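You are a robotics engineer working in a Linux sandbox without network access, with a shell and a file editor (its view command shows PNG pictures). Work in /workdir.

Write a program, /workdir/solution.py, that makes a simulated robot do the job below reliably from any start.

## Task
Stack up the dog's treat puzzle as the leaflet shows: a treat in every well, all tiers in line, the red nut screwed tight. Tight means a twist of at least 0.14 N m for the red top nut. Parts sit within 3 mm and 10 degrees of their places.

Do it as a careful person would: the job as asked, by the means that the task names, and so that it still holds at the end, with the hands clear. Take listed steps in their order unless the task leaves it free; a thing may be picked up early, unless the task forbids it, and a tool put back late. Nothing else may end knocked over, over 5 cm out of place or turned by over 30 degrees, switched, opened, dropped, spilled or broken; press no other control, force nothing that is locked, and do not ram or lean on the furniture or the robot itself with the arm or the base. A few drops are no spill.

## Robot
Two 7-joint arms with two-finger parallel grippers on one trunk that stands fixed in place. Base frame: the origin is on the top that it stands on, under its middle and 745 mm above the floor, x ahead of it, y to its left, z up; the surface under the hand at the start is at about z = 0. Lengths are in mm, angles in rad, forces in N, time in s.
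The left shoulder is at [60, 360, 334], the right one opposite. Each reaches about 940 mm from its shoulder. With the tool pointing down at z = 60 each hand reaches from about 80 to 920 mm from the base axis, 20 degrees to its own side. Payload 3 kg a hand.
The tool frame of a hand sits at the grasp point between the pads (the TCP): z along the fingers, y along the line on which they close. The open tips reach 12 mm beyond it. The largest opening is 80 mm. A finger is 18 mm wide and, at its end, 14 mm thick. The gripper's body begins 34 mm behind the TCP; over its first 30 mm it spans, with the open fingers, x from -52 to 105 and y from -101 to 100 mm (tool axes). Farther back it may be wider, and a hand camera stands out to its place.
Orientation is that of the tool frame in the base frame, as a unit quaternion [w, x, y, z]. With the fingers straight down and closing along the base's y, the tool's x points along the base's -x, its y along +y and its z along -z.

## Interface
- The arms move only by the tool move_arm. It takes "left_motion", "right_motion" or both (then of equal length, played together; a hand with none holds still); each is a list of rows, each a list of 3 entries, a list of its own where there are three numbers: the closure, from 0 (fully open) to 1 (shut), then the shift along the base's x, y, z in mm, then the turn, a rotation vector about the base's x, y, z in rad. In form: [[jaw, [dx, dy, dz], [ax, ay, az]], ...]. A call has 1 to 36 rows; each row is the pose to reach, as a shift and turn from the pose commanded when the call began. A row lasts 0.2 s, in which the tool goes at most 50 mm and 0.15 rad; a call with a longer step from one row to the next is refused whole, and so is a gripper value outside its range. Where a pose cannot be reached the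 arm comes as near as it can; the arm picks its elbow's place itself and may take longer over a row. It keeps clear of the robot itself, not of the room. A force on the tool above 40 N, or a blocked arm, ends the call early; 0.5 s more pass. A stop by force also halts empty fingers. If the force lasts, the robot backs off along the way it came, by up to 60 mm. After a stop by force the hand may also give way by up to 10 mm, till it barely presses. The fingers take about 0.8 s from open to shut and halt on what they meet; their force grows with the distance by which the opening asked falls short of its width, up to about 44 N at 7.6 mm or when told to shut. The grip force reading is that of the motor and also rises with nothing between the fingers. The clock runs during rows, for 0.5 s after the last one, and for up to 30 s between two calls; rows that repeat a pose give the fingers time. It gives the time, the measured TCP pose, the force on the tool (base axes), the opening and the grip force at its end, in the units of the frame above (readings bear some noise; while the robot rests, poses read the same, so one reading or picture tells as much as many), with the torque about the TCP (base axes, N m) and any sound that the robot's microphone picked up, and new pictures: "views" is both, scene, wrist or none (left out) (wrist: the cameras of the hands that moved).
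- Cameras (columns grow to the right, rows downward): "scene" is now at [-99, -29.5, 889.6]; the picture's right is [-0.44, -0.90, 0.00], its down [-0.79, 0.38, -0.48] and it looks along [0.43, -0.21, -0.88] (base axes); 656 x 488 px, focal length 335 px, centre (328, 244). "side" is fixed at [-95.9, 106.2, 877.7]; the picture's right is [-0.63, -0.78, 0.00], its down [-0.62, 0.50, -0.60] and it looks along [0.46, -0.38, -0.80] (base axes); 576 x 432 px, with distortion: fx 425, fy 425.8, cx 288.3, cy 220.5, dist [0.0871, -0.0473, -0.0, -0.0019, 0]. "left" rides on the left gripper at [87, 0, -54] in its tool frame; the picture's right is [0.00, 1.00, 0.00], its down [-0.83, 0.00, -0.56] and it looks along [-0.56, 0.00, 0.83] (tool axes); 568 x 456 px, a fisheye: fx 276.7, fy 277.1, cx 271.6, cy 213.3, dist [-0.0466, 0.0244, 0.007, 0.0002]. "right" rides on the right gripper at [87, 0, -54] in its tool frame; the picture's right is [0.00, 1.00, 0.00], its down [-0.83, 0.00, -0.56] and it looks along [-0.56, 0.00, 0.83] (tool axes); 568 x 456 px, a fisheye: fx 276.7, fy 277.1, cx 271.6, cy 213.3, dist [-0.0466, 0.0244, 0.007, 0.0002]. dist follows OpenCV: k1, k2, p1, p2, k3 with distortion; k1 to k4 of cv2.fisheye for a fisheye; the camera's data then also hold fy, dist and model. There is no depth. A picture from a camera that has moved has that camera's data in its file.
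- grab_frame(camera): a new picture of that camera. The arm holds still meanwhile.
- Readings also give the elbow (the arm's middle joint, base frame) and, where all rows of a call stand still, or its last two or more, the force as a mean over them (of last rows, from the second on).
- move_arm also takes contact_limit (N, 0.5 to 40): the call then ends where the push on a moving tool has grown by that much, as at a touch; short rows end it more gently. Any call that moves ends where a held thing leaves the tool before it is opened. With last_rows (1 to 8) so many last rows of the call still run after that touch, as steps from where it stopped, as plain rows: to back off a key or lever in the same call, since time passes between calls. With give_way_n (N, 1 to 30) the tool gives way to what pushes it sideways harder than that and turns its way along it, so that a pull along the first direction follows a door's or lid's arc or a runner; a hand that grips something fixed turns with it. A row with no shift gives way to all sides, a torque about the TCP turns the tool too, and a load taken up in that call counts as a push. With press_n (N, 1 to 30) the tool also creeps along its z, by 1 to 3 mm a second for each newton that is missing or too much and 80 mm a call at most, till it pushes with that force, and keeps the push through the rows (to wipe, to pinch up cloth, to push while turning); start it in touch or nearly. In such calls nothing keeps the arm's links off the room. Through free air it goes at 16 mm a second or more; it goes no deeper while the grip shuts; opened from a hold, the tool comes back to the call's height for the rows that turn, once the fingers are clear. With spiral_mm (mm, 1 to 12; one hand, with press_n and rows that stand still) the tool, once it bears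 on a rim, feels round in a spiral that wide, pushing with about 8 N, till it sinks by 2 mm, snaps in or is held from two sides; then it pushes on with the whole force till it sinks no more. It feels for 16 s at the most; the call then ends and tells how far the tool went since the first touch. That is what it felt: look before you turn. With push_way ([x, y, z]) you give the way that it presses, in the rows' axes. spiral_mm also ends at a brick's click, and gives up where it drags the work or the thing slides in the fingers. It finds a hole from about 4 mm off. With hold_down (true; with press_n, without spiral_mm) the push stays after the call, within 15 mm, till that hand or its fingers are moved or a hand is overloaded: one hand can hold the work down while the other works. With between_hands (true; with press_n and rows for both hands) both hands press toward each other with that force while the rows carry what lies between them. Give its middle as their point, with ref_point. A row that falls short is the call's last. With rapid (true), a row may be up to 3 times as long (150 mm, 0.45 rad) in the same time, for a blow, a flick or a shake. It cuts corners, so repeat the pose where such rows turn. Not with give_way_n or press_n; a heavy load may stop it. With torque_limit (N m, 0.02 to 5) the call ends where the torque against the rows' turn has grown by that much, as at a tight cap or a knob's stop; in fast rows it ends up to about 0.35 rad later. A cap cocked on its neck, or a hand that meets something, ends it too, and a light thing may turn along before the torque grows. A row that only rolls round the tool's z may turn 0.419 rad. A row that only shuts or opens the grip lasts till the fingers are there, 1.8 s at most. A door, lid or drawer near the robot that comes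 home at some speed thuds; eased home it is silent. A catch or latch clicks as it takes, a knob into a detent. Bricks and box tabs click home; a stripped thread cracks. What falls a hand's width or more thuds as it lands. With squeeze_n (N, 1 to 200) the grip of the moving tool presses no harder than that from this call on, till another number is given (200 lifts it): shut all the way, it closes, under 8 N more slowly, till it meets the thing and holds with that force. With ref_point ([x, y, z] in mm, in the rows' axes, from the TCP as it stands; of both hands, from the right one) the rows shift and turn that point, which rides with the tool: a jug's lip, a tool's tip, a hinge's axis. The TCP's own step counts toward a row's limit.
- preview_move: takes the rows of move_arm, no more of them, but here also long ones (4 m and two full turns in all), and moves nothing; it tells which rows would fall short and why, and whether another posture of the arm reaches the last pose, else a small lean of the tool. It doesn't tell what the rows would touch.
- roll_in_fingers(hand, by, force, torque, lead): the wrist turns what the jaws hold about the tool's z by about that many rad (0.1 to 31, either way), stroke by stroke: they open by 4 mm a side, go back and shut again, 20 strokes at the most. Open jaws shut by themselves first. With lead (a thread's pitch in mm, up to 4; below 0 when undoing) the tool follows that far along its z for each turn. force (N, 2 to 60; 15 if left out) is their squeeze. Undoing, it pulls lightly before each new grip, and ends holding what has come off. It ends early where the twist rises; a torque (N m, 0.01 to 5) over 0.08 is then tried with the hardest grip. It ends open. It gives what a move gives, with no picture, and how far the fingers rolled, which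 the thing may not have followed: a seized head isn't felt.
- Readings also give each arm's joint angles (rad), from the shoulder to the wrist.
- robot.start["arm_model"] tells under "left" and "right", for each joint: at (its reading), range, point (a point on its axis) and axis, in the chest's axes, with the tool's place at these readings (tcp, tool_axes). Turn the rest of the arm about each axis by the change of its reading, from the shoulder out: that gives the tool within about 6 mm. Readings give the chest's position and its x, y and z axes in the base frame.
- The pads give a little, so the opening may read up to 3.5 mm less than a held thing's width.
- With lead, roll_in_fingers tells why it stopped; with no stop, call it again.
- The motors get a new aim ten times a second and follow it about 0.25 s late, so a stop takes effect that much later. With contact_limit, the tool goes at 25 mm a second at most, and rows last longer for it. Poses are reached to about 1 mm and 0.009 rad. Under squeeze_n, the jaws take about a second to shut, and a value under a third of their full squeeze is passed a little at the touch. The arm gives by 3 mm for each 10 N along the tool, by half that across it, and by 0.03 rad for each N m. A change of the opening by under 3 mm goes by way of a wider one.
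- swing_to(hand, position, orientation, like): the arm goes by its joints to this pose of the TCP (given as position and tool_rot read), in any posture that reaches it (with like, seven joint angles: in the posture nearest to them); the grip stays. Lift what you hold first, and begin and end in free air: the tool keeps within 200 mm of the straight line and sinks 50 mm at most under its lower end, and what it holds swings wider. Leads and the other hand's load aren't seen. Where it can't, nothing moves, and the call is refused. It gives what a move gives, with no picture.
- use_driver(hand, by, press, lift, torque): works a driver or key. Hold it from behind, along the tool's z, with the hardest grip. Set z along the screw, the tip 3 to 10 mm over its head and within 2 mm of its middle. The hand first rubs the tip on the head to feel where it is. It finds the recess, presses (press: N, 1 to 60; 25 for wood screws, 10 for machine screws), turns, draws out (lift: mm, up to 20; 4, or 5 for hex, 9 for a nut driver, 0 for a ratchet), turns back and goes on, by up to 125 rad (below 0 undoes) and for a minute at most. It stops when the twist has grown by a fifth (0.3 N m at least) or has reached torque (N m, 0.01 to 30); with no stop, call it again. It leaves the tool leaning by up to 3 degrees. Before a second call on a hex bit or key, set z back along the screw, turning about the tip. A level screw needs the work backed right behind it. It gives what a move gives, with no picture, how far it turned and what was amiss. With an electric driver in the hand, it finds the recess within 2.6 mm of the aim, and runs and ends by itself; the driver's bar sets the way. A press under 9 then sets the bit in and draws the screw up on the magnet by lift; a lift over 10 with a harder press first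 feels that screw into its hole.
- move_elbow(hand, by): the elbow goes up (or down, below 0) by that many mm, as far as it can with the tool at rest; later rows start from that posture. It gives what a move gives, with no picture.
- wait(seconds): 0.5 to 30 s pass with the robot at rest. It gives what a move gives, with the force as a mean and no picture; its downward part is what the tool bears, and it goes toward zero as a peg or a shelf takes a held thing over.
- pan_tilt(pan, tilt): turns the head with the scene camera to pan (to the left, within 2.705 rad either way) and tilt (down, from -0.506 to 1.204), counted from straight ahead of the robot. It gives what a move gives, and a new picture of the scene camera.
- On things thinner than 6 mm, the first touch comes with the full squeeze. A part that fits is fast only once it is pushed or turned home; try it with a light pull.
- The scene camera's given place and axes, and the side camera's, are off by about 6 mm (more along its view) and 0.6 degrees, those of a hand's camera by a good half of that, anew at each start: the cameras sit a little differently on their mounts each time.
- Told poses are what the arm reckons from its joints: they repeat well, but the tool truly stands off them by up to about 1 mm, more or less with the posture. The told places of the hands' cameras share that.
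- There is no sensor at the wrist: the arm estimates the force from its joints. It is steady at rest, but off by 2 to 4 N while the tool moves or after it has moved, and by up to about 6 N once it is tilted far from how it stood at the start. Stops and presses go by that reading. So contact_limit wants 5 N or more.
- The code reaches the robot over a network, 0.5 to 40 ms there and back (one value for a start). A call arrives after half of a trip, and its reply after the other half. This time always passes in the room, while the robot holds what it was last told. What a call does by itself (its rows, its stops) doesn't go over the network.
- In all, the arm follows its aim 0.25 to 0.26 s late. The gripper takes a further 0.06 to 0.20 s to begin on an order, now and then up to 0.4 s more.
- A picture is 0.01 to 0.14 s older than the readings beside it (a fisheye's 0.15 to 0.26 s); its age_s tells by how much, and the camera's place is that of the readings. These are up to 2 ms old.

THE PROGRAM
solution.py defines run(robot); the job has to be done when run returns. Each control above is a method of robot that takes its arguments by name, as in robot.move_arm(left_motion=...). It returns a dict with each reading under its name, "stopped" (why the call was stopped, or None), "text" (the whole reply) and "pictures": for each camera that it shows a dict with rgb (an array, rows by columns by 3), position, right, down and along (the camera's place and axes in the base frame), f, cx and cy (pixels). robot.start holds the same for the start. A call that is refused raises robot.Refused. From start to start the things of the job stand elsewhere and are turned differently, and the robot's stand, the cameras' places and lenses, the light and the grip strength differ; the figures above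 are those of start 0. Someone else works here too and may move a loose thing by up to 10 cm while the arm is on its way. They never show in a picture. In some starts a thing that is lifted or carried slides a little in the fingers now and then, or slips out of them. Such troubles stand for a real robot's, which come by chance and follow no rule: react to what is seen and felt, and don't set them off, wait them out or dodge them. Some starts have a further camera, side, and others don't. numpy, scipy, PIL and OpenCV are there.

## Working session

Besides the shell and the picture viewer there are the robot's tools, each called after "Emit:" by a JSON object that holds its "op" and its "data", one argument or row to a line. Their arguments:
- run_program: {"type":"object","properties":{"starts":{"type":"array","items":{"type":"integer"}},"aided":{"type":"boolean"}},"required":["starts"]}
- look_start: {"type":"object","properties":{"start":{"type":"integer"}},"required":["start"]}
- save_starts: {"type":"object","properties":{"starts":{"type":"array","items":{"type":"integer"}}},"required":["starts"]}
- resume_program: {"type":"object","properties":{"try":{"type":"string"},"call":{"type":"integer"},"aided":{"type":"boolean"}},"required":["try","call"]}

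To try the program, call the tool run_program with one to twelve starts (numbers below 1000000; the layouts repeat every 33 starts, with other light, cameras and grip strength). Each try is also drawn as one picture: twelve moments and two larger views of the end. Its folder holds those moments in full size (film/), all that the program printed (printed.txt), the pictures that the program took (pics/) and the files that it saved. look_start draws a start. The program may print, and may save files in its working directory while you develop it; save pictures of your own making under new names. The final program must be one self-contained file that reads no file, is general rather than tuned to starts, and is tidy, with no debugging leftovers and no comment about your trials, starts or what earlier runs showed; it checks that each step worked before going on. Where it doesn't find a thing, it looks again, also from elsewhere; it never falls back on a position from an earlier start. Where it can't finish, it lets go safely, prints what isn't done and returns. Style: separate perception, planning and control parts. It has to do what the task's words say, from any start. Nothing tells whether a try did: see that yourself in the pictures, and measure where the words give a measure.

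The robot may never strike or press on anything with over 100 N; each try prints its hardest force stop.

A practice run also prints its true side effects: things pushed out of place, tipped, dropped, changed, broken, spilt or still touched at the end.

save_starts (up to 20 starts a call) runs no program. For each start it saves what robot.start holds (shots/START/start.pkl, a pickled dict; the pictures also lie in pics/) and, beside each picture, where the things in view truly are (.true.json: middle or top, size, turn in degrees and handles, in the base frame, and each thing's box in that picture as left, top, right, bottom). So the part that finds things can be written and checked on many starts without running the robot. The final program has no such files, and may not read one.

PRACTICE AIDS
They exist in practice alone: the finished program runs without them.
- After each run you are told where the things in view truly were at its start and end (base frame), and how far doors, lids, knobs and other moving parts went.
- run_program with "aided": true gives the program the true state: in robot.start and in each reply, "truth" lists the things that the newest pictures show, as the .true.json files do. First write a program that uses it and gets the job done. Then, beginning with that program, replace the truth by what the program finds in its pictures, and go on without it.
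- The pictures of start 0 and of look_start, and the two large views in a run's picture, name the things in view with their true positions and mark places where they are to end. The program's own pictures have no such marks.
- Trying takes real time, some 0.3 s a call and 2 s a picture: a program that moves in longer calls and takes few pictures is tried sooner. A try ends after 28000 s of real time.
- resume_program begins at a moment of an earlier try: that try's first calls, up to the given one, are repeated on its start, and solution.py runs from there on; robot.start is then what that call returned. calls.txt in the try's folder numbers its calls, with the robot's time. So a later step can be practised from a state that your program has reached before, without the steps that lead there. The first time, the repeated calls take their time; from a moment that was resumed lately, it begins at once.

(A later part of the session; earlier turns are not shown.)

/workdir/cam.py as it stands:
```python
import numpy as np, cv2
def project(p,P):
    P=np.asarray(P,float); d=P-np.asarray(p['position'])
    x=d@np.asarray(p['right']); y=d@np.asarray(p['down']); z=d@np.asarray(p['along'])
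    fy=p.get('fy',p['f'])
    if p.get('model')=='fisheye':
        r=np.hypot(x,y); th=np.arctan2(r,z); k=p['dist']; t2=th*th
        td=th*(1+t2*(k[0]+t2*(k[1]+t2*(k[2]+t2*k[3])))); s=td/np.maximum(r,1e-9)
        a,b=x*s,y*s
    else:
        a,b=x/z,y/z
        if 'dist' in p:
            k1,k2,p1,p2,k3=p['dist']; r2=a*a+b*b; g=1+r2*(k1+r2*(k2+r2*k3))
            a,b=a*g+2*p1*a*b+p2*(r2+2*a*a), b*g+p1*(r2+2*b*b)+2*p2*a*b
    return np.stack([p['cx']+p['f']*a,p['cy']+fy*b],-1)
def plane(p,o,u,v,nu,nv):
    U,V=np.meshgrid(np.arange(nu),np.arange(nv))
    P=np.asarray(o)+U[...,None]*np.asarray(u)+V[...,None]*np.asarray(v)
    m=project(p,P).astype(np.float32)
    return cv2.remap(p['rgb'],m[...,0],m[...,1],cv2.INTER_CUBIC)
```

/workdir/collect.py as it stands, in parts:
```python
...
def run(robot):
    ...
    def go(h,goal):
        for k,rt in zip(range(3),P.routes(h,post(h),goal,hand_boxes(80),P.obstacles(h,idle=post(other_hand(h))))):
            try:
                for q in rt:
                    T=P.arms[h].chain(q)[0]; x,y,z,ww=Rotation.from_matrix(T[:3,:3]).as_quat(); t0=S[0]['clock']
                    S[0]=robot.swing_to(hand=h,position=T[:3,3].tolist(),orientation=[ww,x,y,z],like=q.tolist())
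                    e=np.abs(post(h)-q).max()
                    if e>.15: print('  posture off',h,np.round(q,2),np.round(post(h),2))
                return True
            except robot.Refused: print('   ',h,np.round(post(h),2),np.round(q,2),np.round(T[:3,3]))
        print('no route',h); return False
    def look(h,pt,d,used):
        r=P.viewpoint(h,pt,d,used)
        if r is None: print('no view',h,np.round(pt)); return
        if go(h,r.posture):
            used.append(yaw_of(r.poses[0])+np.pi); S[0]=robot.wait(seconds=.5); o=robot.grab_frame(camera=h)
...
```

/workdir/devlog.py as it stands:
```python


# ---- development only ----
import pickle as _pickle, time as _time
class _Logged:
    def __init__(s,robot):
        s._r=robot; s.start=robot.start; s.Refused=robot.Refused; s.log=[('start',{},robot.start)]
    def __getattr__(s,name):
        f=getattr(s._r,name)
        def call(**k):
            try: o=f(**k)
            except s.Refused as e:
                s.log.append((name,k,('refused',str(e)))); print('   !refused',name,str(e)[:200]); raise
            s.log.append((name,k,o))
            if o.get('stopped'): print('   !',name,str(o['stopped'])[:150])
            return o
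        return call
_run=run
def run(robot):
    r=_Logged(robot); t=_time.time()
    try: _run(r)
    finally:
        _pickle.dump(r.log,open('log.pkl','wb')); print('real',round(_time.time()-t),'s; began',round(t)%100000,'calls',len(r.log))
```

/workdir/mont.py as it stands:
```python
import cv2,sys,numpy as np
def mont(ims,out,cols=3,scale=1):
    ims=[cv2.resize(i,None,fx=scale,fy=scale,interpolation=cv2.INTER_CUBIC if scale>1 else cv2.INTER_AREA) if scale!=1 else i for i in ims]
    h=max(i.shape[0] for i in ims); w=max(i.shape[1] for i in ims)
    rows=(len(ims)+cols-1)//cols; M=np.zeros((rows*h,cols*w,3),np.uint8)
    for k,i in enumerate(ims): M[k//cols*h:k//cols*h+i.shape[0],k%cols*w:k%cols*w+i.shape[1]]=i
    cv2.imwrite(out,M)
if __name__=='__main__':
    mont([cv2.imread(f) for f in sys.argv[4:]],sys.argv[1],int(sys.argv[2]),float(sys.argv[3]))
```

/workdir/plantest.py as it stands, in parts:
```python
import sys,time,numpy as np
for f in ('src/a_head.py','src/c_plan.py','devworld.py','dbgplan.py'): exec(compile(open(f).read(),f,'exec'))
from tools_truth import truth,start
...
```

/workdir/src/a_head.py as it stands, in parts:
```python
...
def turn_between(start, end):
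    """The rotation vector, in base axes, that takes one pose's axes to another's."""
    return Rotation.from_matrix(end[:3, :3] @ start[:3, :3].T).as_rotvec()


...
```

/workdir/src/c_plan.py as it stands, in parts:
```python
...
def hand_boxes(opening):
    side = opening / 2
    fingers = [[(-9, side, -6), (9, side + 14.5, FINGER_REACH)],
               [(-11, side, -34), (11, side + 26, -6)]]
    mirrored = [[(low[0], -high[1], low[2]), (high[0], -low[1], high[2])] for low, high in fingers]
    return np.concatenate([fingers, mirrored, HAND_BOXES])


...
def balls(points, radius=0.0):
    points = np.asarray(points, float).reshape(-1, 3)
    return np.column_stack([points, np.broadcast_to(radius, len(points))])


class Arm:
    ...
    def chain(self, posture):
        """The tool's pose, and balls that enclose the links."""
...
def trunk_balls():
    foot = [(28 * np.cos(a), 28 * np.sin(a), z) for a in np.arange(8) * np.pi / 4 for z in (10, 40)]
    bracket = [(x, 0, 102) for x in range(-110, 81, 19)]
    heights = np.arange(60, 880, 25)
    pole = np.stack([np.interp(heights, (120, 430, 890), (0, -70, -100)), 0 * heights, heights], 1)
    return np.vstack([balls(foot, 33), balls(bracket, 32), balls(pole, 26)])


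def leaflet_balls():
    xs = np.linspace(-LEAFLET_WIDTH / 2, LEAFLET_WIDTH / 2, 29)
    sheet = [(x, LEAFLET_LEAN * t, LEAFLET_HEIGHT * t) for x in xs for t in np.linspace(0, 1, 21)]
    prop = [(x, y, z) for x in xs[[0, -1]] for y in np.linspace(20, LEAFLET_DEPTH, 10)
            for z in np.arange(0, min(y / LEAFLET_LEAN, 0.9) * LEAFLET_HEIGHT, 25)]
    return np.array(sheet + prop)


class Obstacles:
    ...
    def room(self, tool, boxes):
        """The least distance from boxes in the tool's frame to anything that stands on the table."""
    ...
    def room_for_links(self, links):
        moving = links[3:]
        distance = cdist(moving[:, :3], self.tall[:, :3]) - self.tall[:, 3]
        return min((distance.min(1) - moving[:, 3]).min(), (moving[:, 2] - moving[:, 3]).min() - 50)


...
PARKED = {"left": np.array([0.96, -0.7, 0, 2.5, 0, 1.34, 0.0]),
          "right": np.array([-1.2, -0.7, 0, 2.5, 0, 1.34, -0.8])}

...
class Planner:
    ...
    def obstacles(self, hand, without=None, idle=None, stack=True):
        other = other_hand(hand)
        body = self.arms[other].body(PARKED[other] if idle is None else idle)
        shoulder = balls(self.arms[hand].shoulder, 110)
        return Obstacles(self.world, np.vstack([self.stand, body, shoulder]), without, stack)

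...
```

Emit:
{"op": "run_program", "data": {
  "starts": [5,26],
  "aided": true
}}

```text
start 5: the program ran to its end; ended at 66 s after 42 calls; force stops 0; side effects: none; picture: runs/013_start5/film.png
truly, at the start (base frame, mm): teal puzzle tier middle [690.0, -411.0, 18.0], turned -28.0 degrees; orange puzzle tier middle [368.0, -69.0, 21.0], turned -62.0 degrees; purple puzzle tier middle [183.0, 36.0, 17.0], turned -150.0 degrees; yellow puzzle cover middle [473.0, -536.0, 15.0], turned 74.0 degrees; round dog treat middle [140.0, -107.0, 18.0], turned 162.0 degrees; round dog treat middle [383.0, -449.0, 12.0], turned 134.0 degrees; round dog treat middle [131.0, -251.0, 8.0], turned 117.0 degrees; round dog treat middle [485.0, -393.0, 18.0], turned 150.0 degrees; round dog treat middle [95.0, -165.0, 8.0], turned -112.0 degrees; round dog treat middle [216.0, -325.0, 8.0], turned -33.0 degrees; round dog treat middle [307.0, -393.0, 8.0], turned -45.0 degrees; round dog treat middle [624.0, -461.0, 12.0], turned -131.0 degrees; red top nut middle [510.0, -163.0, 21.0], turned -153.0 degrees; puzzle leaflet middle [629.0, -64.0, 133.0], turned -45.0 degrees; puzzle base middle [357.0, -265.0, 74.0], turned -45.0 degrees; white toy board middle [400.0, -223.0, 5.0], turned -45.0 degrees
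truly, at the end (base frame, mm): teal puzzle tier middle [690.0, -411.0, 18.0], turned -28.0 degrees; orange puzzle tier middle [368.0, -69.0, 21.0], turned -62.0 degrees; purple puzzle tier middle [183.0, 36.0, 17.0], turned -150.0 degrees; yellow puzzle cover middle [473.0, -536.0, 15.0], turned 74.0 degrees; round dog treat middle [140.0, -107.0, 18.0], turned 162.0 degrees; round dog treat middle [383.0, -449.0, 12.0], turned 134.0 degrees; round dog treat middle [131.0, -251.0, 8.0], turned 117.0 degrees; round dog treat middle [485.0, -393.0, 18.0], turned 150.0 degrees; round dog treat middle [95.0, -165.0, 8.0], turned -112.0 degrees; round dog treat middle [216.0, -325.0, 8.0], turned -33.0 degrees; round dog treat middle [307.0, -393.0, 8.0], turned -45.0 degrees; round dog treat middle [624.0, -461.0, 12.0], turned -131.0 degrees; red top nut middle [510.0, -163.0, 21.0], turned -153.0 degrees
clock 66.2
real 101 s; began 36170 calls 43

start 26: the program ran to its end; ended at 57 s after 38 calls; force stops 0; side effects: none; picture: runs/013_start26/film.png
truly, at the start (base frame, mm): teal puzzle tier middle [506.0, -493.0, 21.0], turned -119.0 degrees; orange puzzle tier middle [391.0, -47.0, 21.0], turned 145.0 degrees; purple puzzle tier middle [255.0, -7.0, 21.0], turned -135.0 degrees; yellow puzzle cover middle [558.0, -233.0, 17.0], turned -43.0 degrees; round dog treat middle [128.0, -33.0, 12.0], turned -136.0 degrees; round dog treat middle [281.0, -146.0, 18.0], turned 39.0 degrees; round dog treat middle [150.0, -214.0, 8.0], turned 90.0 degrees; round dog treat middle [549.0, -348.0, 18.0], turned -60.0 degrees; round dog treat middle [77.0, -146.0, 12.0], turned 136.0 degrees; round dog treat middle [691.0, -425.0, 8.0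], turned -38.0 degrees; round dog treat middle [168.0, -76.0, 18.0], turned -91.0 degrees; round dog treat middle [393.0, -486.0, 8.0], turned -175.0 degrees; red top nut middle [207.0, 38.0, 18.0], turned -29.0 degrees; puzzle leaflet middle [639.0, -71.0, 133.0], turned -47.0 degrees; white toy board middle [400.0, -223.0, 5.0], turned -45.0 degrees; puzzle base middle [357.0, -265.0, 74.0], turned -45.0 degrees
truly, at the end (base frame, mm): teal puzzle tier middle [506.0, -493.0, 21.0], turned -119.0 degrees; orange puzzle tier middle [391.0, -47.0, 21.0], turned 145.0 degrees; purple puzzle tier middle [255.0, -7.0, 21.0], turned -135.0 degrees; yellow puzzle cover middle [558.0, -233.0, 17.0], turned -43.0 degrees; round dog treat middle [128.0, -33.0, 12.0], turned -136.0 degrees; round dog treat middle [281.0, -146.0, 18.0], turned 39.0 degrees; round dog treat middle [150.0, -214.0, 8.0], turned 90.0 degrees; round dog treat middle [549.0, -348.0, 18.0], turned -60.0 degrees; round dog treat middle [77.0, -146.0, 12.0], turned 136.0 degrees; round dog treat middle [691.0, -425.0, 8.0], turned -38.0 degrees; round dog treat middle [212.0, -138.0, 18.0], turned -94.0 degrees; round dog treat middle [393.0, -486.0, 8.0], turned -175.0 degrees; red top nut middle [207.0, 38.0, 18.0], turned -29.0 degrees
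   !refused swing_to it found no way there; nothing moved
    left [1.3  0.39 0.01 2.09 0.58 1.07 0.66] [ 1.52  0.15 -0.03  2.59 -0.44  0.11 -2.53] [  73. -130.  133.]
   !refused swing_to it found no way there; nothing moved
    left [ 1.15  0.28  0.12  2.54 -0.56  0.04 -2.63] [ 1.61  0.25 -0.14  2.57 -0.53  0.03 -2.44] [  73. -130.  102.]
   !refused swing_to it found no way there; nothing moved
    left [ 1.23  0.54 -0.07  1.95  0.55  1.12  0.54] [ 1.61  0.25 -0.14  2.57 -0.53  0.03 -2.44] [  73. -130.  102.]
no route left
clock 57.3
real 86 s; began 36167 calls 39
```

```bash
cd /workdir && cat > lg.py <<'E'
import pickle,glob
def load(run): return pickle.load(open(glob.glob(f'runs/{run}*/log.pkl')[0] if '_' not in run else f'runs/{run}/log.pkl','rb'))
def pics(L):
    out=[]; st=None
    for i,(n,k,o) in enumerate(L):
        if isinstance(o,tuple): continue
        if 'left_position' in o: st=o
        if n=='start': continue
        for c,p in (o.get('pictures') or {}).items(): out.append(dict(i=i,cam=c,pic=p,state=st,truth=o.get('truth')))
    return out
if __name__=='__main__':
    import sys,cv2; from mont import mont
    P=pics(load(sys.argv[1])); idx=eval(sys.argv[2]); ims=[]
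    for i in idx:
        if i<len(P):
            im=P[i]['pic']['rgb'][:400 if P[i]['cam']!='scene' else 488,:,::-1].copy(); cv2.putText(im,f"{i} {P[i]['cam'][0]} c{P[i]['i']}",(3,25),0,.9,(0,0,255),2); ims.append(im if P[i]['cam']!='scene' else cv2.resize(im,(538,400)))
    mont(ims,'v/a.png',int(sys.argv[3]),float(sys.argv[4])); print(len(P),'pictures')
E
python3 lg.py 013_start26 'range(12)' 4 0.75
```

```text
10 pictures
```

View /workdir/v/a.png

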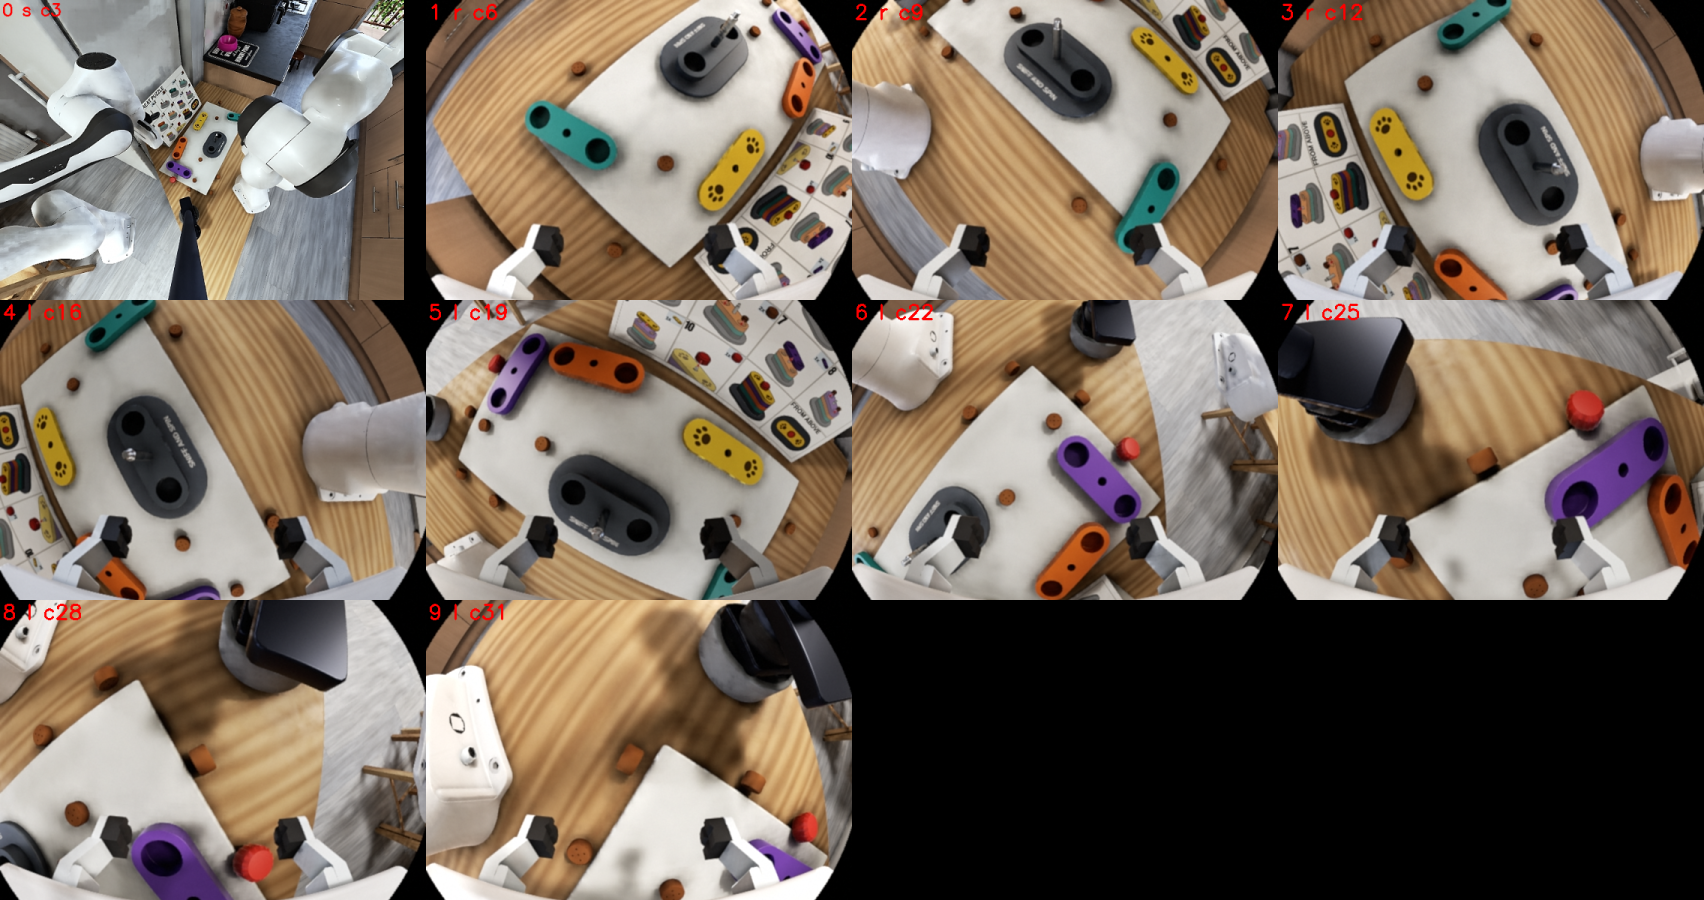

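```bash
cd /workdir && python3 - <<'E'
from lg import *; import cv2,numpy as np
from mont import mont
P=pics(load('013_start26'))
ims=[]
for i,(x,y) in ((6,(250,0)),(7,(0,0)),(8,(260,0)),(9,(340,0))):
    im=P[i]['pic']['rgb'][y:y+200,x:x+228,::-1]; im=(255*(im/255.)**.55).astype(np.uint8)
    im=cv2.resize(im,None,fx=2,fy=2,interpolation=cv2.INTER_CUBIC)
    for u in range(-x%50,228,50): cv2.putText(im,str(u+x),(2*u,395),0,.4,(0,0,255),1); cv2.line(im,(2*u,380),(2*u,400),(0,0,255))
    for v in range(50,200,50): cv2.putText(im,str(v+y),(0,2*v),0,.4,(0,0,255),1); cv2.line(im,(0,2*v),(20,2*v),(0,0,255))
    ims.append(im); print(i,np.round(P[i]['pic']['position']))
mont(ims,'v/a.png',4,1)
E
```

```text
6 [225. -75. 318.]
7 [129. -33. 186.]
8 [129. -33. 185.]
9 [  78. -147.  186.]
```

View /workdir/v/a.png

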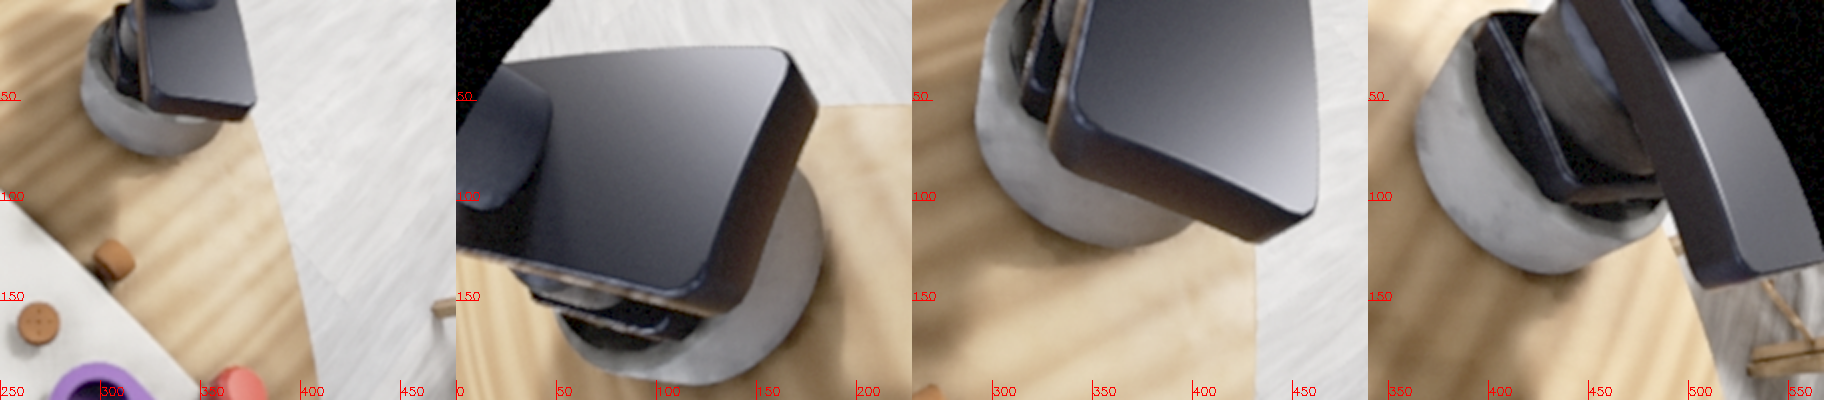

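```bash
cd /workdir && python3 - <<'E'
from lg import *; import cv2,numpy as np
from cam import project
from scipy.optimize import least_squares
P=pics(load('013_start26'))
for name,obs in dict(Atop={6:(323.5,49),7:(122,146),8:(335,59),9:(527,136)},Abot={6:(323,56),7:(139.5,157),8:(331.5,82),9:(507,145)},Btop={6:(378,53),7:(167,24),8:(461.5,107)},Bbot={6:(373,60),7:(181,53),8:(434,121)},low={6:(308,48),7:(110,169),8:(317,58),9:(438,101)}).items():
    r=least_squares(lambda X:np.concatenate([project(P[i]['pic'],X)-uv for i,uv in obs.items()]),[60,0,100]); print(name,np.round(r.x),np.round(np.abs(r.fun).max(),1))
# foot rim on z=0
for i,uvs in {6:[(330,78),(300,65)],8:[(365,124),(320,110)],9:[(430,137),(385,118)]}.items():
    for uv in uvs:
        r=least_squares(lambda X:project(P[i]['pic'],[*X,0])-uv,[40,0]); print(i,np.round(r.x),np.round(np.hypot(*r.x)))
# arm foot corners in pic 9, 4
for i,uvs in {9:[(72,90),(115,240),(100,285),(40,345)]}.items():
    for uv in uvs:
        r=least_squares(lambda X:project(P[i]['pic'],[*X,0])-uv,[40,-250]); print(i,np.round(r.x))
E
```

```text
Atop [ 74. -25. 104.] 2.7
Abot [ 75. -25.  90.] 2.6
Btop [ 70.  28. 102.] 2.1
Bbot [65. 32. 73.] 1.4
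low [ 39. -32.  53.] 5.3
6 [53.  1.] 53.0
6 [ 35. -37.] 51.0
8 [50. 16.] 52.0
8 [ 50. -18.] 53.0
9 [53. -9.] 54.0
9 [ 32. -45.] 55.0
9 [ -78. -295.]
9 [  68. -268.]
9 [  99. -296.]
9 [ 149. -412.]
```

```bash
cd /workdir && python3 - <<'E'
s=open('src/c_plan.py').read()
a=s.index("    foot = [(28"); b=s.index("def leaflet_balls")
s=s[:a]+'''    foot = [(36 * np.cos(a), 36 * np.sin(a), z) for a in np.arange(16) * np.pi / 8 for z in (12, 38)]
    plate = [(x, y, 96) for x in range(-114, 67, 12) for y in (-20, -7, 7, 20)]
    heights = np.arange(60, 880, 20)
    pole = np.stack([np.interp(heights, (120, 430, 890), (0, -70, -100)), 0 * heights, heights], 1)
    return np.vstack([balls(foot, 20), balls(plate, 11), balls(pole, np.where(heights < 90, 36, 26))])


'''+s[b:]
s=s.replace('"right": np.array([-1.2, -0.7, 0, 2.5, 0, 1.34, -0.8])','"right": np.array([-1.2, -0.35, 0, 2.35, 0, 1.14, -0.8])')
open('src/c_plan.py','w').write(s)
s=open('collect.py').read()
s=s.replace("""            except robot.Refused: print('   ',h,np.round(post(h),2),np.round(q,2),np.round(T[:3,3]))
""","""            except robot.Refused:
                A=P.arms[h].chain(post(h))[0]; o=P.obstacles(h)
                print('   ',h,np.round(post(h),2),np.round(q,2),np.round(T[:3,3]),round(o.room(T,hand_boxes(80))),round(o.room_for_links(P.arms[h].chain(q)[1])))
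                try: print('    ',robot.preview_move(**{h+'_motion':[[0,(T-A)[:3,3].tolist(),turn_between(A,T).tolist()]]})['text'][:260])
                except robot.Refused: pass
""").replace("zip(range(3)","zip(range(2)")
open('collect.py','w').write(s)
E
cat src/a_head.py src/c_plan.py devworld.py collect.py devlog.py > solution.py
```

```text
(no output)
```

Emit:
{"op": "run_program", "data": {
  "starts": [1,3,6,9,16,20,21,22,29,32],
  "aided": true
}}

```text
start 1: the program ran to its end; ended at 48 s after 32 calls; force stops 0; side effects: none; picture: runs/014_start1/film.png
truly, at the start (base frame, mm): teal puzzle tier middle [663.0, -447.0, 16.0], turned 63.0 degrees; orange puzzle tier middle [269.0, 38.0, 21.0], turned -57.0 degrees; purple puzzle tier middle [151.0, 25.0, 17.0], turned -43.0 degrees; yellow puzzle cover middle [522.0, -352.0, 17.0], turned 47.0 degrees; round dog treat middle [480.0, -264.0, 18.0], turned 22.0 degrees; round dog treat middle [371.0, -129.0, 18.0], turned -120.0 degrees; round dog treat middle [185.0, -272.0, 8.0], turned -134.0 degrees; round dog treat middle [663.0, -327.0, 18.0], turned -25.0 degrees; round dog treat middle [99.0, -214.0, 8.0], turned -37.0 degrees; round dog treat middle [499.0, -217.0, 18.0], turned -54.0 degrees; round dog treat middle [474.0, -93.0, 18.0], turned 172.0 degrees; round dog treat middle [511.0, -156.0, 18.0], turned 143.0 degrees; red top nut middle [403.0, -460.0, 18.0], turned 133.0 degrees; puzzle leaflet middle [661.0, -90.0, 133.0], turned -46.0 degrees; puzzle base middle [357.0, -265.0, 74.0], turned -45.0 degrees; white toy board middle [400.0, -223.0, 5.0], turned -45.0 degrees
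truly, at the end (base frame, mm): teal puzzle tier middle [663.0, -447.0, 16.0], turned 63.0 degrees; orange puzzle tier middle [269.0, 38.0, 21.0], turned -57.0 degrees; purple puzzle tier middle [151.0, 25.0, 17.0], turned -43.0 degrees; yellow puzzle cover middle [522.0, -352.0, 17.0], turned 47.0 degrees; round dog treat middle [480.0, -264.0, 18.0], turned 22.0 degrees; round dog treat middle [371.0, -129.0, 18.0], turned -120.0 degrees; round dog treat middle [185.0, -272.0, 8.0], turned -134.0 degrees; round dog treat middle [663.0, -327.0, 18.0], turned -25.0 degrees; round dog treat middle [99.0, -214.0, 8.0], turned -37.0 degrees; round dog treat middle [499.0, -217.0, 18.0], turned -54.0 degrees; round dog treat middle [474.0, -93.0, 18.0], turned 172.0 degrees; round dog treat middle [511.0, -156.0, 18.0], turned 143.0 degrees; red top nut middle [403.0, -460.0, 18.0], turned 133.0 degrees
clock 48.1
real 60 s; began 38287 calls 33

start 3: the program ran to its end; ended at 54 s after 42 calls; force stops 0; side effects: none; picture: runs/014_start3/film.png
truly, at the start (base frame, mm): teal puzzle tier middle [680.0, -409.0, 19.0], turned 121.0 degrees; orange puzzle tier middle [318.0, -71.0, 21.0], turned -135.0 degrees; purple puzzle tier middle [196.0, 50.0, 18.0], turned 3.0 degrees; yellow puzzle cover middle [552.0, -304.0, 17.0], turned -135.0 degrees; round dog treat middle [278.0, -381.0, 8.0], turned -44.0 degrees; round dog treat middle [501.0, -412.0, 18.0], turned 33.0 degrees; round dog treat middle [414.0, -95.0, 18.0], turned -175.0 degrees; round dog treat middle [464.0, -215.0, 18.0], turned 48.0 degrees; round dog treat middle [97.0, -72.0, 12.0], turned 69.0 degrees; round dog treat middle [495.0, -182.0, 18.0], turned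 -107.0 degrees; round dog treat middle [449.0, -160.0, 18.0], turned 48.0 degrees; round dog treat middle [445.0, -505.0, 12.0], turned -30.0 degrees; red top nut middle [471.0, -112.0, 21.0], turned 139.0 degrees; puzzle leaflet middle [635.0, -63.0, 133.0], turned -45.0 degrees; puzzle base middle [357.0, -265.0, 74.0], turned -45.0 degrees; white toy board middle [400.0, -223.0, 5.0], turned -45.0 degrees
truly, at the end (base frame, mm): teal puzzle tier middle [680.0, -409.0, 19.0], turned 121.0 degrees; orange puzzle tier middle [318.0, -71.0, 21.0], turned -135.0 degrees; purple puzzle tier middle [196.0, 50.0, 18.0], turned 3.0 degrees; yellow puzzle cover middle [552.0, -304.0, 17.0], turned -135.0 degrees; round dog treat middle [278.0, -381.0, 8.0], turned -44.0 degrees; round dog treat middle [501.0, -412.0, 18.0], turned 33.0 degrees; round dog treat middle [414.0, -95.0, 18.0], turned -175.0 degrees; round dog treat middle [464.0, -215.0, 18.0], turned 48.0 degrees; round dog treat middle [97.0, -72.0, 12.0], turned 69.0 degrees; round dog treat middle [495.0, -182.0, 18.0], turned -107.0 degrees; round dog treat middle [449.0, -160.0, 18.0], turned 48.0 degrees; round dog treat middle [384.0, -501.0, 8.0], turned -20.0 degrees; red top nut middle [471.0, -112.0, 21.0], turned 139.0 degrees
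   !refused swing_to it found no way there; nothing moved
    left [1.34 0.47 0.04 2.05 0.18 1.19 0.22] [1.32 0.39 0.07 2.05 0.17 1.27 0.24] [ 117. -108.  133.] 35 20
     left hand would fall short: row 1 (row 1: the arm would meet the other arm; short by 31.0 mm and 0.0 rad; no clear posture reaches the last pose from here; it does with the tool turned by [-0.105, 0.192, 0.14] rad about the base axes)
   !refused swing_to it found no way there; nothing moved
    left [1.34 0.47 0.04 2.05 0.18 1.19 0.22] [1.36 0.32 0.02 2.04 0.19 1.35 0.24] [ 117. -108.  173.] 35 23
     left hand would fall short: row 1 (row 1: the arm would meet the other arm; short by 71.0 mm and 0.0 rad; no clear posture reaches the last pose from here; it does with the tool turned by [-0.105, 0.192, 0.14] rad about the base axes)
no route left
clock 54.1
real 74 s; began 38254 calls 43

start 6: the program ran to its end; ended at 66 s after 39 calls; force stops 0; side effects: none; picture: runs/014_start6/film.png
truly, at the start (base frame, mm): teal puzzle tier middle [453.0, -544.0, 11.0], turned 140.0 degrees; orange puzzle tier middle [318.0, -71.0, 21.0], turned -135.0 degrees; purple puzzle tier middle [251.0, 35.0, 21.0], turned 25.0 degrees; yellow puzzle cover middle [552.0, -304.0, 17.0], turned -135.0 degrees; round dog treat middle [190.0, -175.0, 18.0], turned -45.0 degrees; round dog treat middle [364.0, -425.0, 8.0], turned 112.0 degrees; round dog treat middle [397.0, -143.0, 18.0], turned -149.0 degrees; round dog treat middle [578.0, -495.0, 13.0], turned 125.0 degrees; round dog treat middle [243.0, -170.0, 18.0], turned -74.0 degrees; round dog treat middle [547.0, -530.0, 12.0], turned 138.0 degrees; round dog treat middle [125.0, -36.0, 8.0], turned 41.0 degrees; round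 dog treat middle [485.0, -404.0, 18.0], turned -24.0 degrees; red top nut middle [438.0, -209.0, 21.0], turned -102.0 degrees; puzzle leaflet middle [629.0, -64.0, 133.0], turned -45.0 degrees; puzzle base middle [357.0, -265.0, 74.0], turned -45.0 degrees; white toy board middle [400.0, -223.0, 5.0], turned -45.0 degrees
truly, at the end (base frame, mm): teal puzzle tier middle [453.0, -544.0, 11.0], turned 140.0 degrees; orange puzzle tier middle [318.0, -71.0, 21.0], turned -135.0 degrees; purple puzzle tier middle [251.0, 35.0, 21.0], turned 25.0 degrees; yellow puzzle cover middle [552.0, -304.0, 17.0], turned -135.0 degrees; round dog treat middle [190.0, -175.0, 18.0], turned -45.0 degrees; round dog treat middle [364.0, -425.0, 8.0], turned 112.0 degrees; round dog treat middle [397.0, -143.0, 18.0], turned -149.0 degrees; round dog treat middle [578.0, -495.0, 13.0], turned 125.0 degrees; round dog treat middle [243.0, -170.0, 18.0], turned -74.0 degrees; round dog treat middle [547.0, -530.0, 12.0], turned 138.0 degrees; round dog treat middle [125.0, -36.0, 8.0], turned 41.0 degrees; round dog treat middle [485.0, -404.0, 18.0], turned -24.0 degrees; red top nut middle [438.0, -209.0, 21.0], turned -102.0 degrees
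   !refused swing_to it found no way there; nothing moved
    left [ 1.11  0.19  0.32  1.99 -0.41  1.48 -0.51] [ 1.38  0.23  0.03  2.03 -0.37  1.38 -0.51] [ 202. -111.  227.] 35 15
     every row is in reach
   !refused swing_to it found no way there; nothing moved
    left [0.93 0.69 0.06 1.31 0.34 1.59 0.66] [ 1.38  0.23  0.03  2.03 -0.37  1.38 -0.51] [ 202. -111.  227.] 35 15
     left hand would fall short: row 1 (row 1: the arm would meet the other arm; short by 31.0 mm and 0.297 rad; another posture of the arm reaches the last pose)
no route left
clock 65.9
real 85 s; began 38220 calls 40

start 9: the program ran to its end; ended at 44 s after 35 calls; force stops 0; side effects: none; picture: runs/014_start9/film.png
truly, at the start (base frame, mm): teal puzzle tier middle [700.0, -406.0, 17.0], turned -161.0 degrees; orange puzzle tier middle [417.0, -97.0, 21.0], turned 123.0 degrees; purple puzzle tier middle [216.0, -11.0, 21.0], turned -110.0 degrees; yellow puzzle cover middle [564.0, -324.0, 17.0], turned -135.0 degrees; round dog treat middle [244.0, -306.0, 8.0], turned 26.0 degrees; round dog treat middle [516.0, -295.0, 18.0], turned 63.0 degrees; round dog treat middle [197.0, -216.0, 18.0], turned 126.0 degrees; round dog treat middle [282.0, -393.0, 8.0], turned 9.0 degrees; round dog treat middle [209.0, -276.0, 12.0], turned 136.0 degrees; round dog treat middle [511.0, -193.0, 18.0], turned -147.0 degrees; round dog treat middle [144.0, -247.0, 8.0], turned -42.0 degrees; round dog treat middle [373.0, -482.0, 8.0], turned 18.0 degrees; red top nut middle [460.0, -459.0, 21.0], turned 44.0 degrees; puzzle leaflet middle [629.0, -64.0, 133.0], turned -45.0 degrees; puzzle base middle [357.0, -265.0, 74.0], turned -45.0 degrees; white toy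 board middle [400.0, -223.0, 5.0], turned -45.0 degrees
truly, at the end (base frame, mm): teal puzzle tier middle [700.0, -406.0, 17.0], turned -161.0 degrees; orange puzzle tier middle [417.0, -97.0, 21.0], turned 123.0 degrees; purple puzzle tier middle [216.0, -11.0, 21.0], turned -110.0 degrees; yellow puzzle cover middle [564.0, -324.0, 17.0], turned -135.0 degrees; round dog treat middle [244.0, -306.0, 8.0], turned 26.0 degrees; round dog treat middle [516.0, -295.0, 18.0], turned 63.0 degrees; round dog treat middle [197.0, -216.0, 18.0], turned 126.0 degrees; round dog treat middle [282.0, -393.0, 8.0], turned 9.0 degrees; round dog treat middle [209.0, -276.0, 12.0], turned 136.0 degrees; round dog treat middle [511.0, -193.0, 18.0], turned -147.0 degrees; round dog treat middle [144.0, -247.0, 8.0], turned -42.0 degrees; round dog treat middle [373.0, -482.0, 8.0], turned 18.0 degrees; red top nut middle [460.0, -459.0, 21.0], turned 44.0 degrees
   !refused swing_to it found no way there; nothing moved
    left [0.96 0.13 0.   2.18 0.5  1.24 0.69] [1.22 0.72 0.05 1.6  0.26 1.   0.84] [ 225. -280.  102.] 35 15
     every row is in reach
   !refused swing_to it found no way there; nothing moved
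    left [0.96 0.13 0.   2.18 0.5  1.24 0.69] [1.26 0.65 0.   1.6  0.28 1.07 0.84] [ 225. -280.  142.] 35 20
     every row is in reach
no route left
   !refused swing_to it found no way there; nothing moved
    left [0.96 0.13 0.   2.18 0.5  1.24 0.69] [1.22 0.72 0.05 1.6  0.26 1.   0.84] [ 225. -280.  102.] 35 15
     every row is in reach
   !refused swing_to it found no way there; nothing moved
    left [0.96 0.13 0.   2.18 0.5  1.24 0.69] [1.26 0.65 0.   1.6  0.28 1.07 0.84] [ 225. -280.  142.] 35 20
     every row is in reach
no route left
clock 43.5
real 62 s; began 38220 calls 36

start 16: the program ran to its end; ended at 49 s after 35 calls; force stops 0; side effects: none; picture: runs/014_start16/film.png
truly, at the start (base frame, mm): teal puzzle tier middle [635.0, -355.0, 21.0], turned 48.0 degrees; orange puzzle tier middle [318.0, -71.0, 21.0], turned -135.0 degrees; purple puzzle tier middle [212.0, 3.0, 21.0], turned -69.0 degrees; yellow puzzle cover middle [552.0, -304.0, 17.0], turned -135.0 degrees; round dog treat middle [411.0, -435.0, 18.0], turned -43.0 degrees; round dog treat middle [485.0, -543.0, 12.0], turned 17.0 degrees; round dog treat middle [222.0, -321.0, 8.0], turned -82.0 degrees; round dog treat middle [404.0, -187.0, 18.0], turned 126.0 degrees; round dog treat middle [468.0, -99.0, 18.0], turned 10.0 degrees; round dog treat middle [325.0, -388.0, 12.0], turned 134.0 degrees; round dog treat middle [117.0, -209.0, 8.0], turned -78.0 degrees; round dog treat middle [502.0, -206.0, 18.0], turned -113.0 degrees; red top nut middle [673.0, -418.0, 11.0], turned 65.0 degrees; puzzle leaflet middle [629.0, -64.0, 133.0], turned -45.0 degrees; puzzle base middle [357.0, -265.0, 74.0], turned -45.0 degrees; white toy board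 middle [400.0, -223.0, 5.0], turned -45.0 degrees
truly, at the end (base frame, mm): teal puzzle tier middle [635.0, -355.0, 21.0], turned 48.0 degrees; orange puzzle tier middle [318.0, -71.0, 21.0], turned -135.0 degrees; purple puzzle tier middle [212.0, 3.0, 21.0], turned -69.0 degrees; yellow puzzle cover middle [552.0, -304.0, 17.0], turned -135.0 degrees; round dog treat middle [411.0, -435.0, 18.0], turned -43.0 degrees; round dog treat middle [485.0, -543.0, 12.0], turned 17.0 degrees; round dog treat middle [222.0, -321.0, 8.0], turned -82.0 degrees; round dog treat middle [404.0, -187.0, 18.0], turned 126.0 degrees; round dog treat middle [468.0, -99.0, 18.0], turned 10.0 degrees; round dog treat middle [325.0, -388.0, 12.0], turned 134.0 degrees; round dog treat middle [117.0, -209.0, 8.0], turned -78.0 degrees; round dog treat middle [502.0, -206.0, 18.0], turned -113.0 degrees; red top nut middle [673.0, -418.0, 11.0], turned 65.0 degrees
  posture off right [-0.67 -0.05  0.2   2.89  0.81  0.78  0.38] [-0.39 -0.05 -0.08  2.89  0.8   0.77  0.39]
clock 49.1
real 69 s; began 38255 calls 36

start 20: the program ran to its end; ended at 49 s after 35 calls; force stops 0; side effects: none; picture: runs/014_start20/film.png
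truly, at the start (base frame, mm): teal puzzle tier middle [615.0, -368.0, 21.0], turned -135.0 degrees; orange puzzle tier middle [318.0, -71.0, 21.0], turned -135.0 degrees; purple puzzle tier middle [255.0, -7.0, 21.0], turned -135.0 degrees; yellow puzzle cover middle [552.0, -304.0, 17.0], turned -135.0 degrees; round dog treat middle [148.0, -12.0, 8.0], turned 150.0 degrees; round dog treat middle [320.0, -353.0, 18.0], turned -142.0 degrees; round dog treat middle [486.0, -145.0, 18.0], turned -151.0 degrees; round dog treat middle [662.0, -425.0, 12.0], turned 52.0 degrees; round dog treat middle [433.0, -94.0, 18.0], turned -55.0 degrees; round dog treat middle [392.0, -157.0, 18.0], turned 46.0 degrees; round dog treat middle [228.0, 59.0, 12.0], turned -87.0 degrees; round dog treat middle [593.0, -493.0, 8.0], turned -5.0 degrees; red top nut middle [412.0, -483.0, 11.0], turned -59.0 degrees; puzzle leaflet middle [629.0, -64.0, 133.0], turned -45.0 degrees; puzzle base middle [357.0, -265.0, 74.0], turned -45.0 degrees; white toy board middle [400.0, -223.0, 5.0], turned -45.0 degrees
truly, at the end (base frame, mm): teal puzzle tier middle [615.0, -368.0, 21.0], turned -135.0 degrees; orange puzzle tier middle [318.0, -71.0, 21.0], turned -135.0 degrees; purple puzzle tier middle [255.0, -7.0, 21.0], turned -135.0 degrees; yellow puzzle cover middle [552.0, -304.0, 17.0], turned -135.0 degrees; round dog treat middle [148.0, -12.0, 8.0], turned 150.0 degrees; round dog treat middle [320.0, -353.0, 18.0], turned -142.0 degrees; round dog treat middle [486.0, -145.0, 18.0], turned -151.0 degrees; round dog treat middle [662.0, -425.0, 12.0], turned 52.0 degrees; round dog treat middle [433.0, -94.0, 18.0], turned -55.0 degrees; round dog treat middle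 [392.0, -157.0, 18.0], turned 46.0 degrees; round dog treat middle [228.0, 59.0, 12.0], turned -87.0 degrees; round dog treat middle [593.0, -493.0, 8.0], turned -5.0 degrees; red top nut middle [412.0, -483.0, 11.0], turned -59.0 degrees
clock 49.3
real 69 s; began 38256 calls 36

start 21: the program ran to its end; ended at 46 s after 32 calls; force stops 0; side effects: none; picture: runs/014_start21/film.png
truly, at the start (base frame, mm): teal puzzle tier middle [651.0, -440.0, 19.0], turned -76.0 degrees; orange puzzle tier middle [293.0, -102.0, 21.0], turned 44.0 degrees; purple puzzle tier middle [278.0, -15.0, 21.0], turned -134.0 degrees; yellow puzzle cover middle [509.0, -525.0, 17.0], turned 74.0 degrees; round dog treat middle [401.0, -423.0, 18.0], turned 30.0 degrees; round dog treat middle [309.0, -344.0, 18.0], turned 4.0 degrees; round dog treat middle [149.0, -243.0, 8.0], turned -124.0 degrees; round dog treat middle [368.0, -126.0, 18.0], turned -128.0 degrees; round dog treat middle [455.0, -73.0, 18.0], turned 15.0 degrees; round dog treat middle [265.0, -387.0, 8.0], turned 117.0 degrees; round dog treat middle [204.0, 34.0, 12.0], turned -137.0 degrees; round dog treat middle [449.0, -234.0, 18.0], turned 35.0 degrees; red top nut middle [545.0, -171.0, 21.0], turned -174.0 degrees; puzzle leaflet middle [629.0, -64.0, 133.0], turned -45.0 degrees; white toy board middle [400.0, -223.0, 5.0], turned -45.0 degrees; puzzle base middle [357.0, -265.0, 74.0], turned -45.0 degrees
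truly, at the end (base frame, mm): teal puzzle tier middle [651.0, -440.0, 19.0], turned -76.0 degrees; orange puzzle tier middle [293.0, -102.0, 21.0], turned 44.0 degrees; purple puzzle tier middle [278.0, -15.0, 21.0], turned -134.0 degrees; yellow puzzle cover middle [509.0, -525.0, 17.0], turned 74.0 degrees; round dog treat middle [401.0, -423.0, 18.0], turned 30.0 degrees; round dog treat middle [309.0, -344.0, 18.0], turned 4.0 degrees; round dog treat middle [149.0, -243.0, 8.0], turned -124.0 degrees; round dog treat middle [368.0, -126.0, 18.0], turned -128.0 degrees; round dog treat middle [455.0, -73.0, 18.0], turned 15.0 degrees; round dog treat middle [265.0, -387.0, 8.0], turned 117.0 degrees; round dog treat middle [204.0, 34.0, 12.0], turned -137.0 degrees; round dog treat middle [449.0, -234.0, 18.0], turned 35.0 degrees; red top nut middle [545.0, -171.0, 21.0], turned -174.0 degrees
clock 46.3
real 60 s; began 38286 calls 33

start 22: the program ran to its end; ended at 55 s after 37 calls; force stops 0; side effects: none; picture: runs/014_start22/film.png
truly, at the start (base frame, mm): teal puzzle tier middle [604.0, -466.0, 20.0], turned -14.0 degrees; orange puzzle tier middle [96.0, -86.0, 21.0], turned 66.0 degrees; purple puzzle tier middle [265.0, 8.0, 21.0], turned -123.0 degrees; yellow puzzle cover middle [552.0, -304.0, 17.0], turned -135.0 degrees; round dog treat middle [368.0, -117.0, 18.0], turned -94.0 degrees; round dog treat middle [384.0, -419.0, 18.0], turned -129.0 degrees; round dog treat middle [156.0, -215.0, 8.0], turned 85.0 degrees; round dog treat middle [450.0, -554.0, 8.0], turned -79.0 degrees; round dog treat middle [141.0, -264.0, 8.0], turned -61.0 degrees; round dog treat middle [495.0, -247.0, 18.0], turned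 13.0 degrees; round dog treat middle [456.0, -124.0, 18.0], turned -176.0 degrees; round dog treat middle [516.0, -205.0, 18.0], turned -165.0 degrees; red top nut middle [324.0, -380.0, 18.0], turned 79.0 degrees; puzzle leaflet middle [631.0, -65.0, 133.0], turned -43.0 degrees; puzzle base middle [357.0, -265.0, 74.0], turned -45.0 degrees; white toy board middle [400.0, -223.0, 5.0], turned -45.0 degrees
truly, at the end (base frame, mm): teal puzzle tier middle [604.0, -466.0, 20.0], turned -14.0 degrees; orange puzzle tier middle [96.0, -86.0, 21.0], turned 66.0 degrees; purple puzzle tier middle [265.0, 8.0, 21.0], turned -123.0 degrees; yellow puzzle cover middle [552.0, -304.0, 17.0], turned -135.0 degrees; round dog treat middle [368.0, -117.0, 18.0], turned -94.0 degrees; round dog treat middle [384.0, -419.0, 18.0], turned -129.0 degrees; round dog treat middle [156.0, -215.0, 8.0], turned 85.0 degrees; round dog treat middle [450.0, -554.0, 8.0], turned -79.0 degrees; round dog treat middle [141.0, -264.0, 8.0], turned -61.0 degrees; round dog treat middle [495.0, -247.0, 18.0], turned 13.0 degrees; round dog treat middle [456.0, -124.0, 18.0], turned -176.0 degrees; round dog treat middle [516.0, -205.0, 18.0], turned -165.0 degrees; red top nut middle [324.0, -380.0, 18.0], turned 79.0 degrees
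clock 54.9
real 78 s; began 38219 calls 38

start 29: the program ran to its end; ended at 41 s after 30 calls; force stops 0; side effects: none; picture: runs/014_start29/film.png
truly, at the start (base frame, mm): teal puzzle tier middle [545.0, -438.0, 21.0], turned -135.0 degrees; orange puzzle tier middle [248.0, -141.0, 21.0], turned -135.0 degrees; purple puzzle tier middle [197.0, -37.0, 21.0], turned -109.0 degrees; yellow puzzle cover middle [481.0, -375.0, 17.0], turned -135.0 degrees; round dog treat middle [277.0, -490.0, 8.0], turned -54.0 degrees; round dog treat middle [434.0, -600.0, 18.0], turned -91.0 degrees; round dog treat middle [222.0, -481.0, 8.0], turned 160.0 degrees; round dog treat middle [235.0, -445.0, 12.0], turned 138.0 degrees; round dog treat middle [301.0, -194.0, 18.0], turned 65.0 degrees; round dog treat middle [565.0, -542.0, 8.0], turned -43.0 degrees; round dog treat middle [11.0, -180.0, 18.0], turned 90.0 degrees; round dog treat middle [434.0, -250.0, 18.0], turned -131.0 degrees; red top nut middle [494.0, -271.0, 21.0], turned 69.0 degrees; puzzle leaflet middle [572.0, -145.0, 133.0], turned -46.0 degrees; puzzle base middle [286.0, -336.0, 74.0], turned -45.0 degrees; white toy board middle [329.0, -293.0, 5.0], turned -45.0 degrees
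truly, at the end (base frame, mm): teal puzzle tier middle [545.0, -438.0, 21.0], turned -135.0 degrees; orange puzzle tier middle [248.0, -141.0, 21.0], turned -135.0 degrees; purple puzzle tier middle [197.0, -37.0, 21.0], turned -109.0 degrees; yellow puzzle cover middle [481.0, -375.0, 17.0], turned -135.0 degrees; round dog treat middle [277.0, -490.0, 8.0], turned -54.0 degrees; round dog treat middle [434.0, -600.0, 18.0], turned -91.0 degrees; round dog treat middle [222.0, -481.0, 8.0], turned 160.0 degrees; round dog treat middle [235.0, -445.0, 12.0], turned 138.0 degrees; round dog treat middle [301.0, -194.0, 18.0], turned 65.0 degrees; round dog treat middle [565.0, -542.0, 8.0], turned -43.0 degrees; round dog treat middle [11.0, -180.0, 18.0], turned 90.0 degrees; round dog treat middle [434.0, -250.0, 18.0], turned -131.0 degrees; red top nut middle [494.0, -271.0, 21.0], turned 69.0 degrees
  posture off right [-1.08 -0.02  0.6   2.83  0.05  0.92  0.01] [-0.84 -0.02  0.36  2.83  0.04  0.92  0.01]
clock 40.8
real 60 s; began 38218 calls 31

start 32: the program ran to its end; ended at 56 s after 35 calls; force stops 0; side effects: none; picture: runs/014_start32/film.png
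truly, at the start (base frame, mm): teal puzzle tier middle [661.0, -385.0, 21.0], turned 122.0 degrees; orange puzzle tier middle [212.0, -339.0, 16.0], turned -136.0 degrees; purple puzzle tier middle [203.0, -80.0, 21.0], turned 29.0 degrees; yellow puzzle cover middle [552.0, -304.0, 17.0], turned -135.0 degrees; round dog treat middle [456.0, -153.0, 18.0], turned 112.0 degrees; round dog treat middle [466.0, -548.0, 8.0], turned 149.0 degrees; round dog treat middle [478.0, -194.0, 18.0], turned -52.0 degrees; round dog treat middle [540.0, -533.0, 13.0], turned -90.0 degrees; round dog treat middle [141.0, -224.0, 8.0], turned -28.0 degrees; round dog treat middle [621.0, -491.0, 8.0], turned 165.0 degrees; round dog treat middle [359.0, -16.0, 18.0], turned -151.0 degrees; round dog treat middle [403.0, -472.0, 12.0], turned -39.0 degrees; red top nut middle [424.0, -67.0, 21.0], turned 103.0 degrees; puzzle leaflet middle [629.0, -64.0, 133.0], turned -45.0 degrees; white toy board middle [400.0, -223.0, 5.0], turned -45.0 degrees; puzzle base middle [357.0, -265.0, 74.0], turned -45.0 degrees
truly, at the end (base frame, mm): teal puzzle tier middle [661.0, -385.0, 21.0], turned 122.0 degrees; orange puzzle tier middle [212.0, -339.0, 16.0], turned -136.0 degrees; purple puzzle tier middle [203.0, -80.0, 21.0], turned 29.0 degrees; yellow puzzle cover middle [552.0, -304.0, 17.0], turned -135.0 degrees; round dog treat middle [456.0, -153.0, 18.0], turned 112.0 degrees; round dog treat middle [466.0, -548.0, 8.0], turned 149.0 degrees; round dog treat middle [478.0, -194.0, 18.0], turned -52.0 degrees; round dog treat middle [540.0, -533.0, 13.0], turned -90.0 degrees; round dog treat middle [141.0, -224.0, 8.0], turned -28.0 degrees; round dog treat middle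 [621.0, -491.0, 8.0], turned 165.0 degrees; round dog treat middle [359.0, -16.0, 18.0], turned -151.0 degrees; round dog treat middle [403.0, -472.0, 12.0], turned -39.0 degrees; red top nut middle [424.0, -67.0, 21.0], turned 103.0 degrees
clock 55.9
real 75 s; began 38256 calls 36
```

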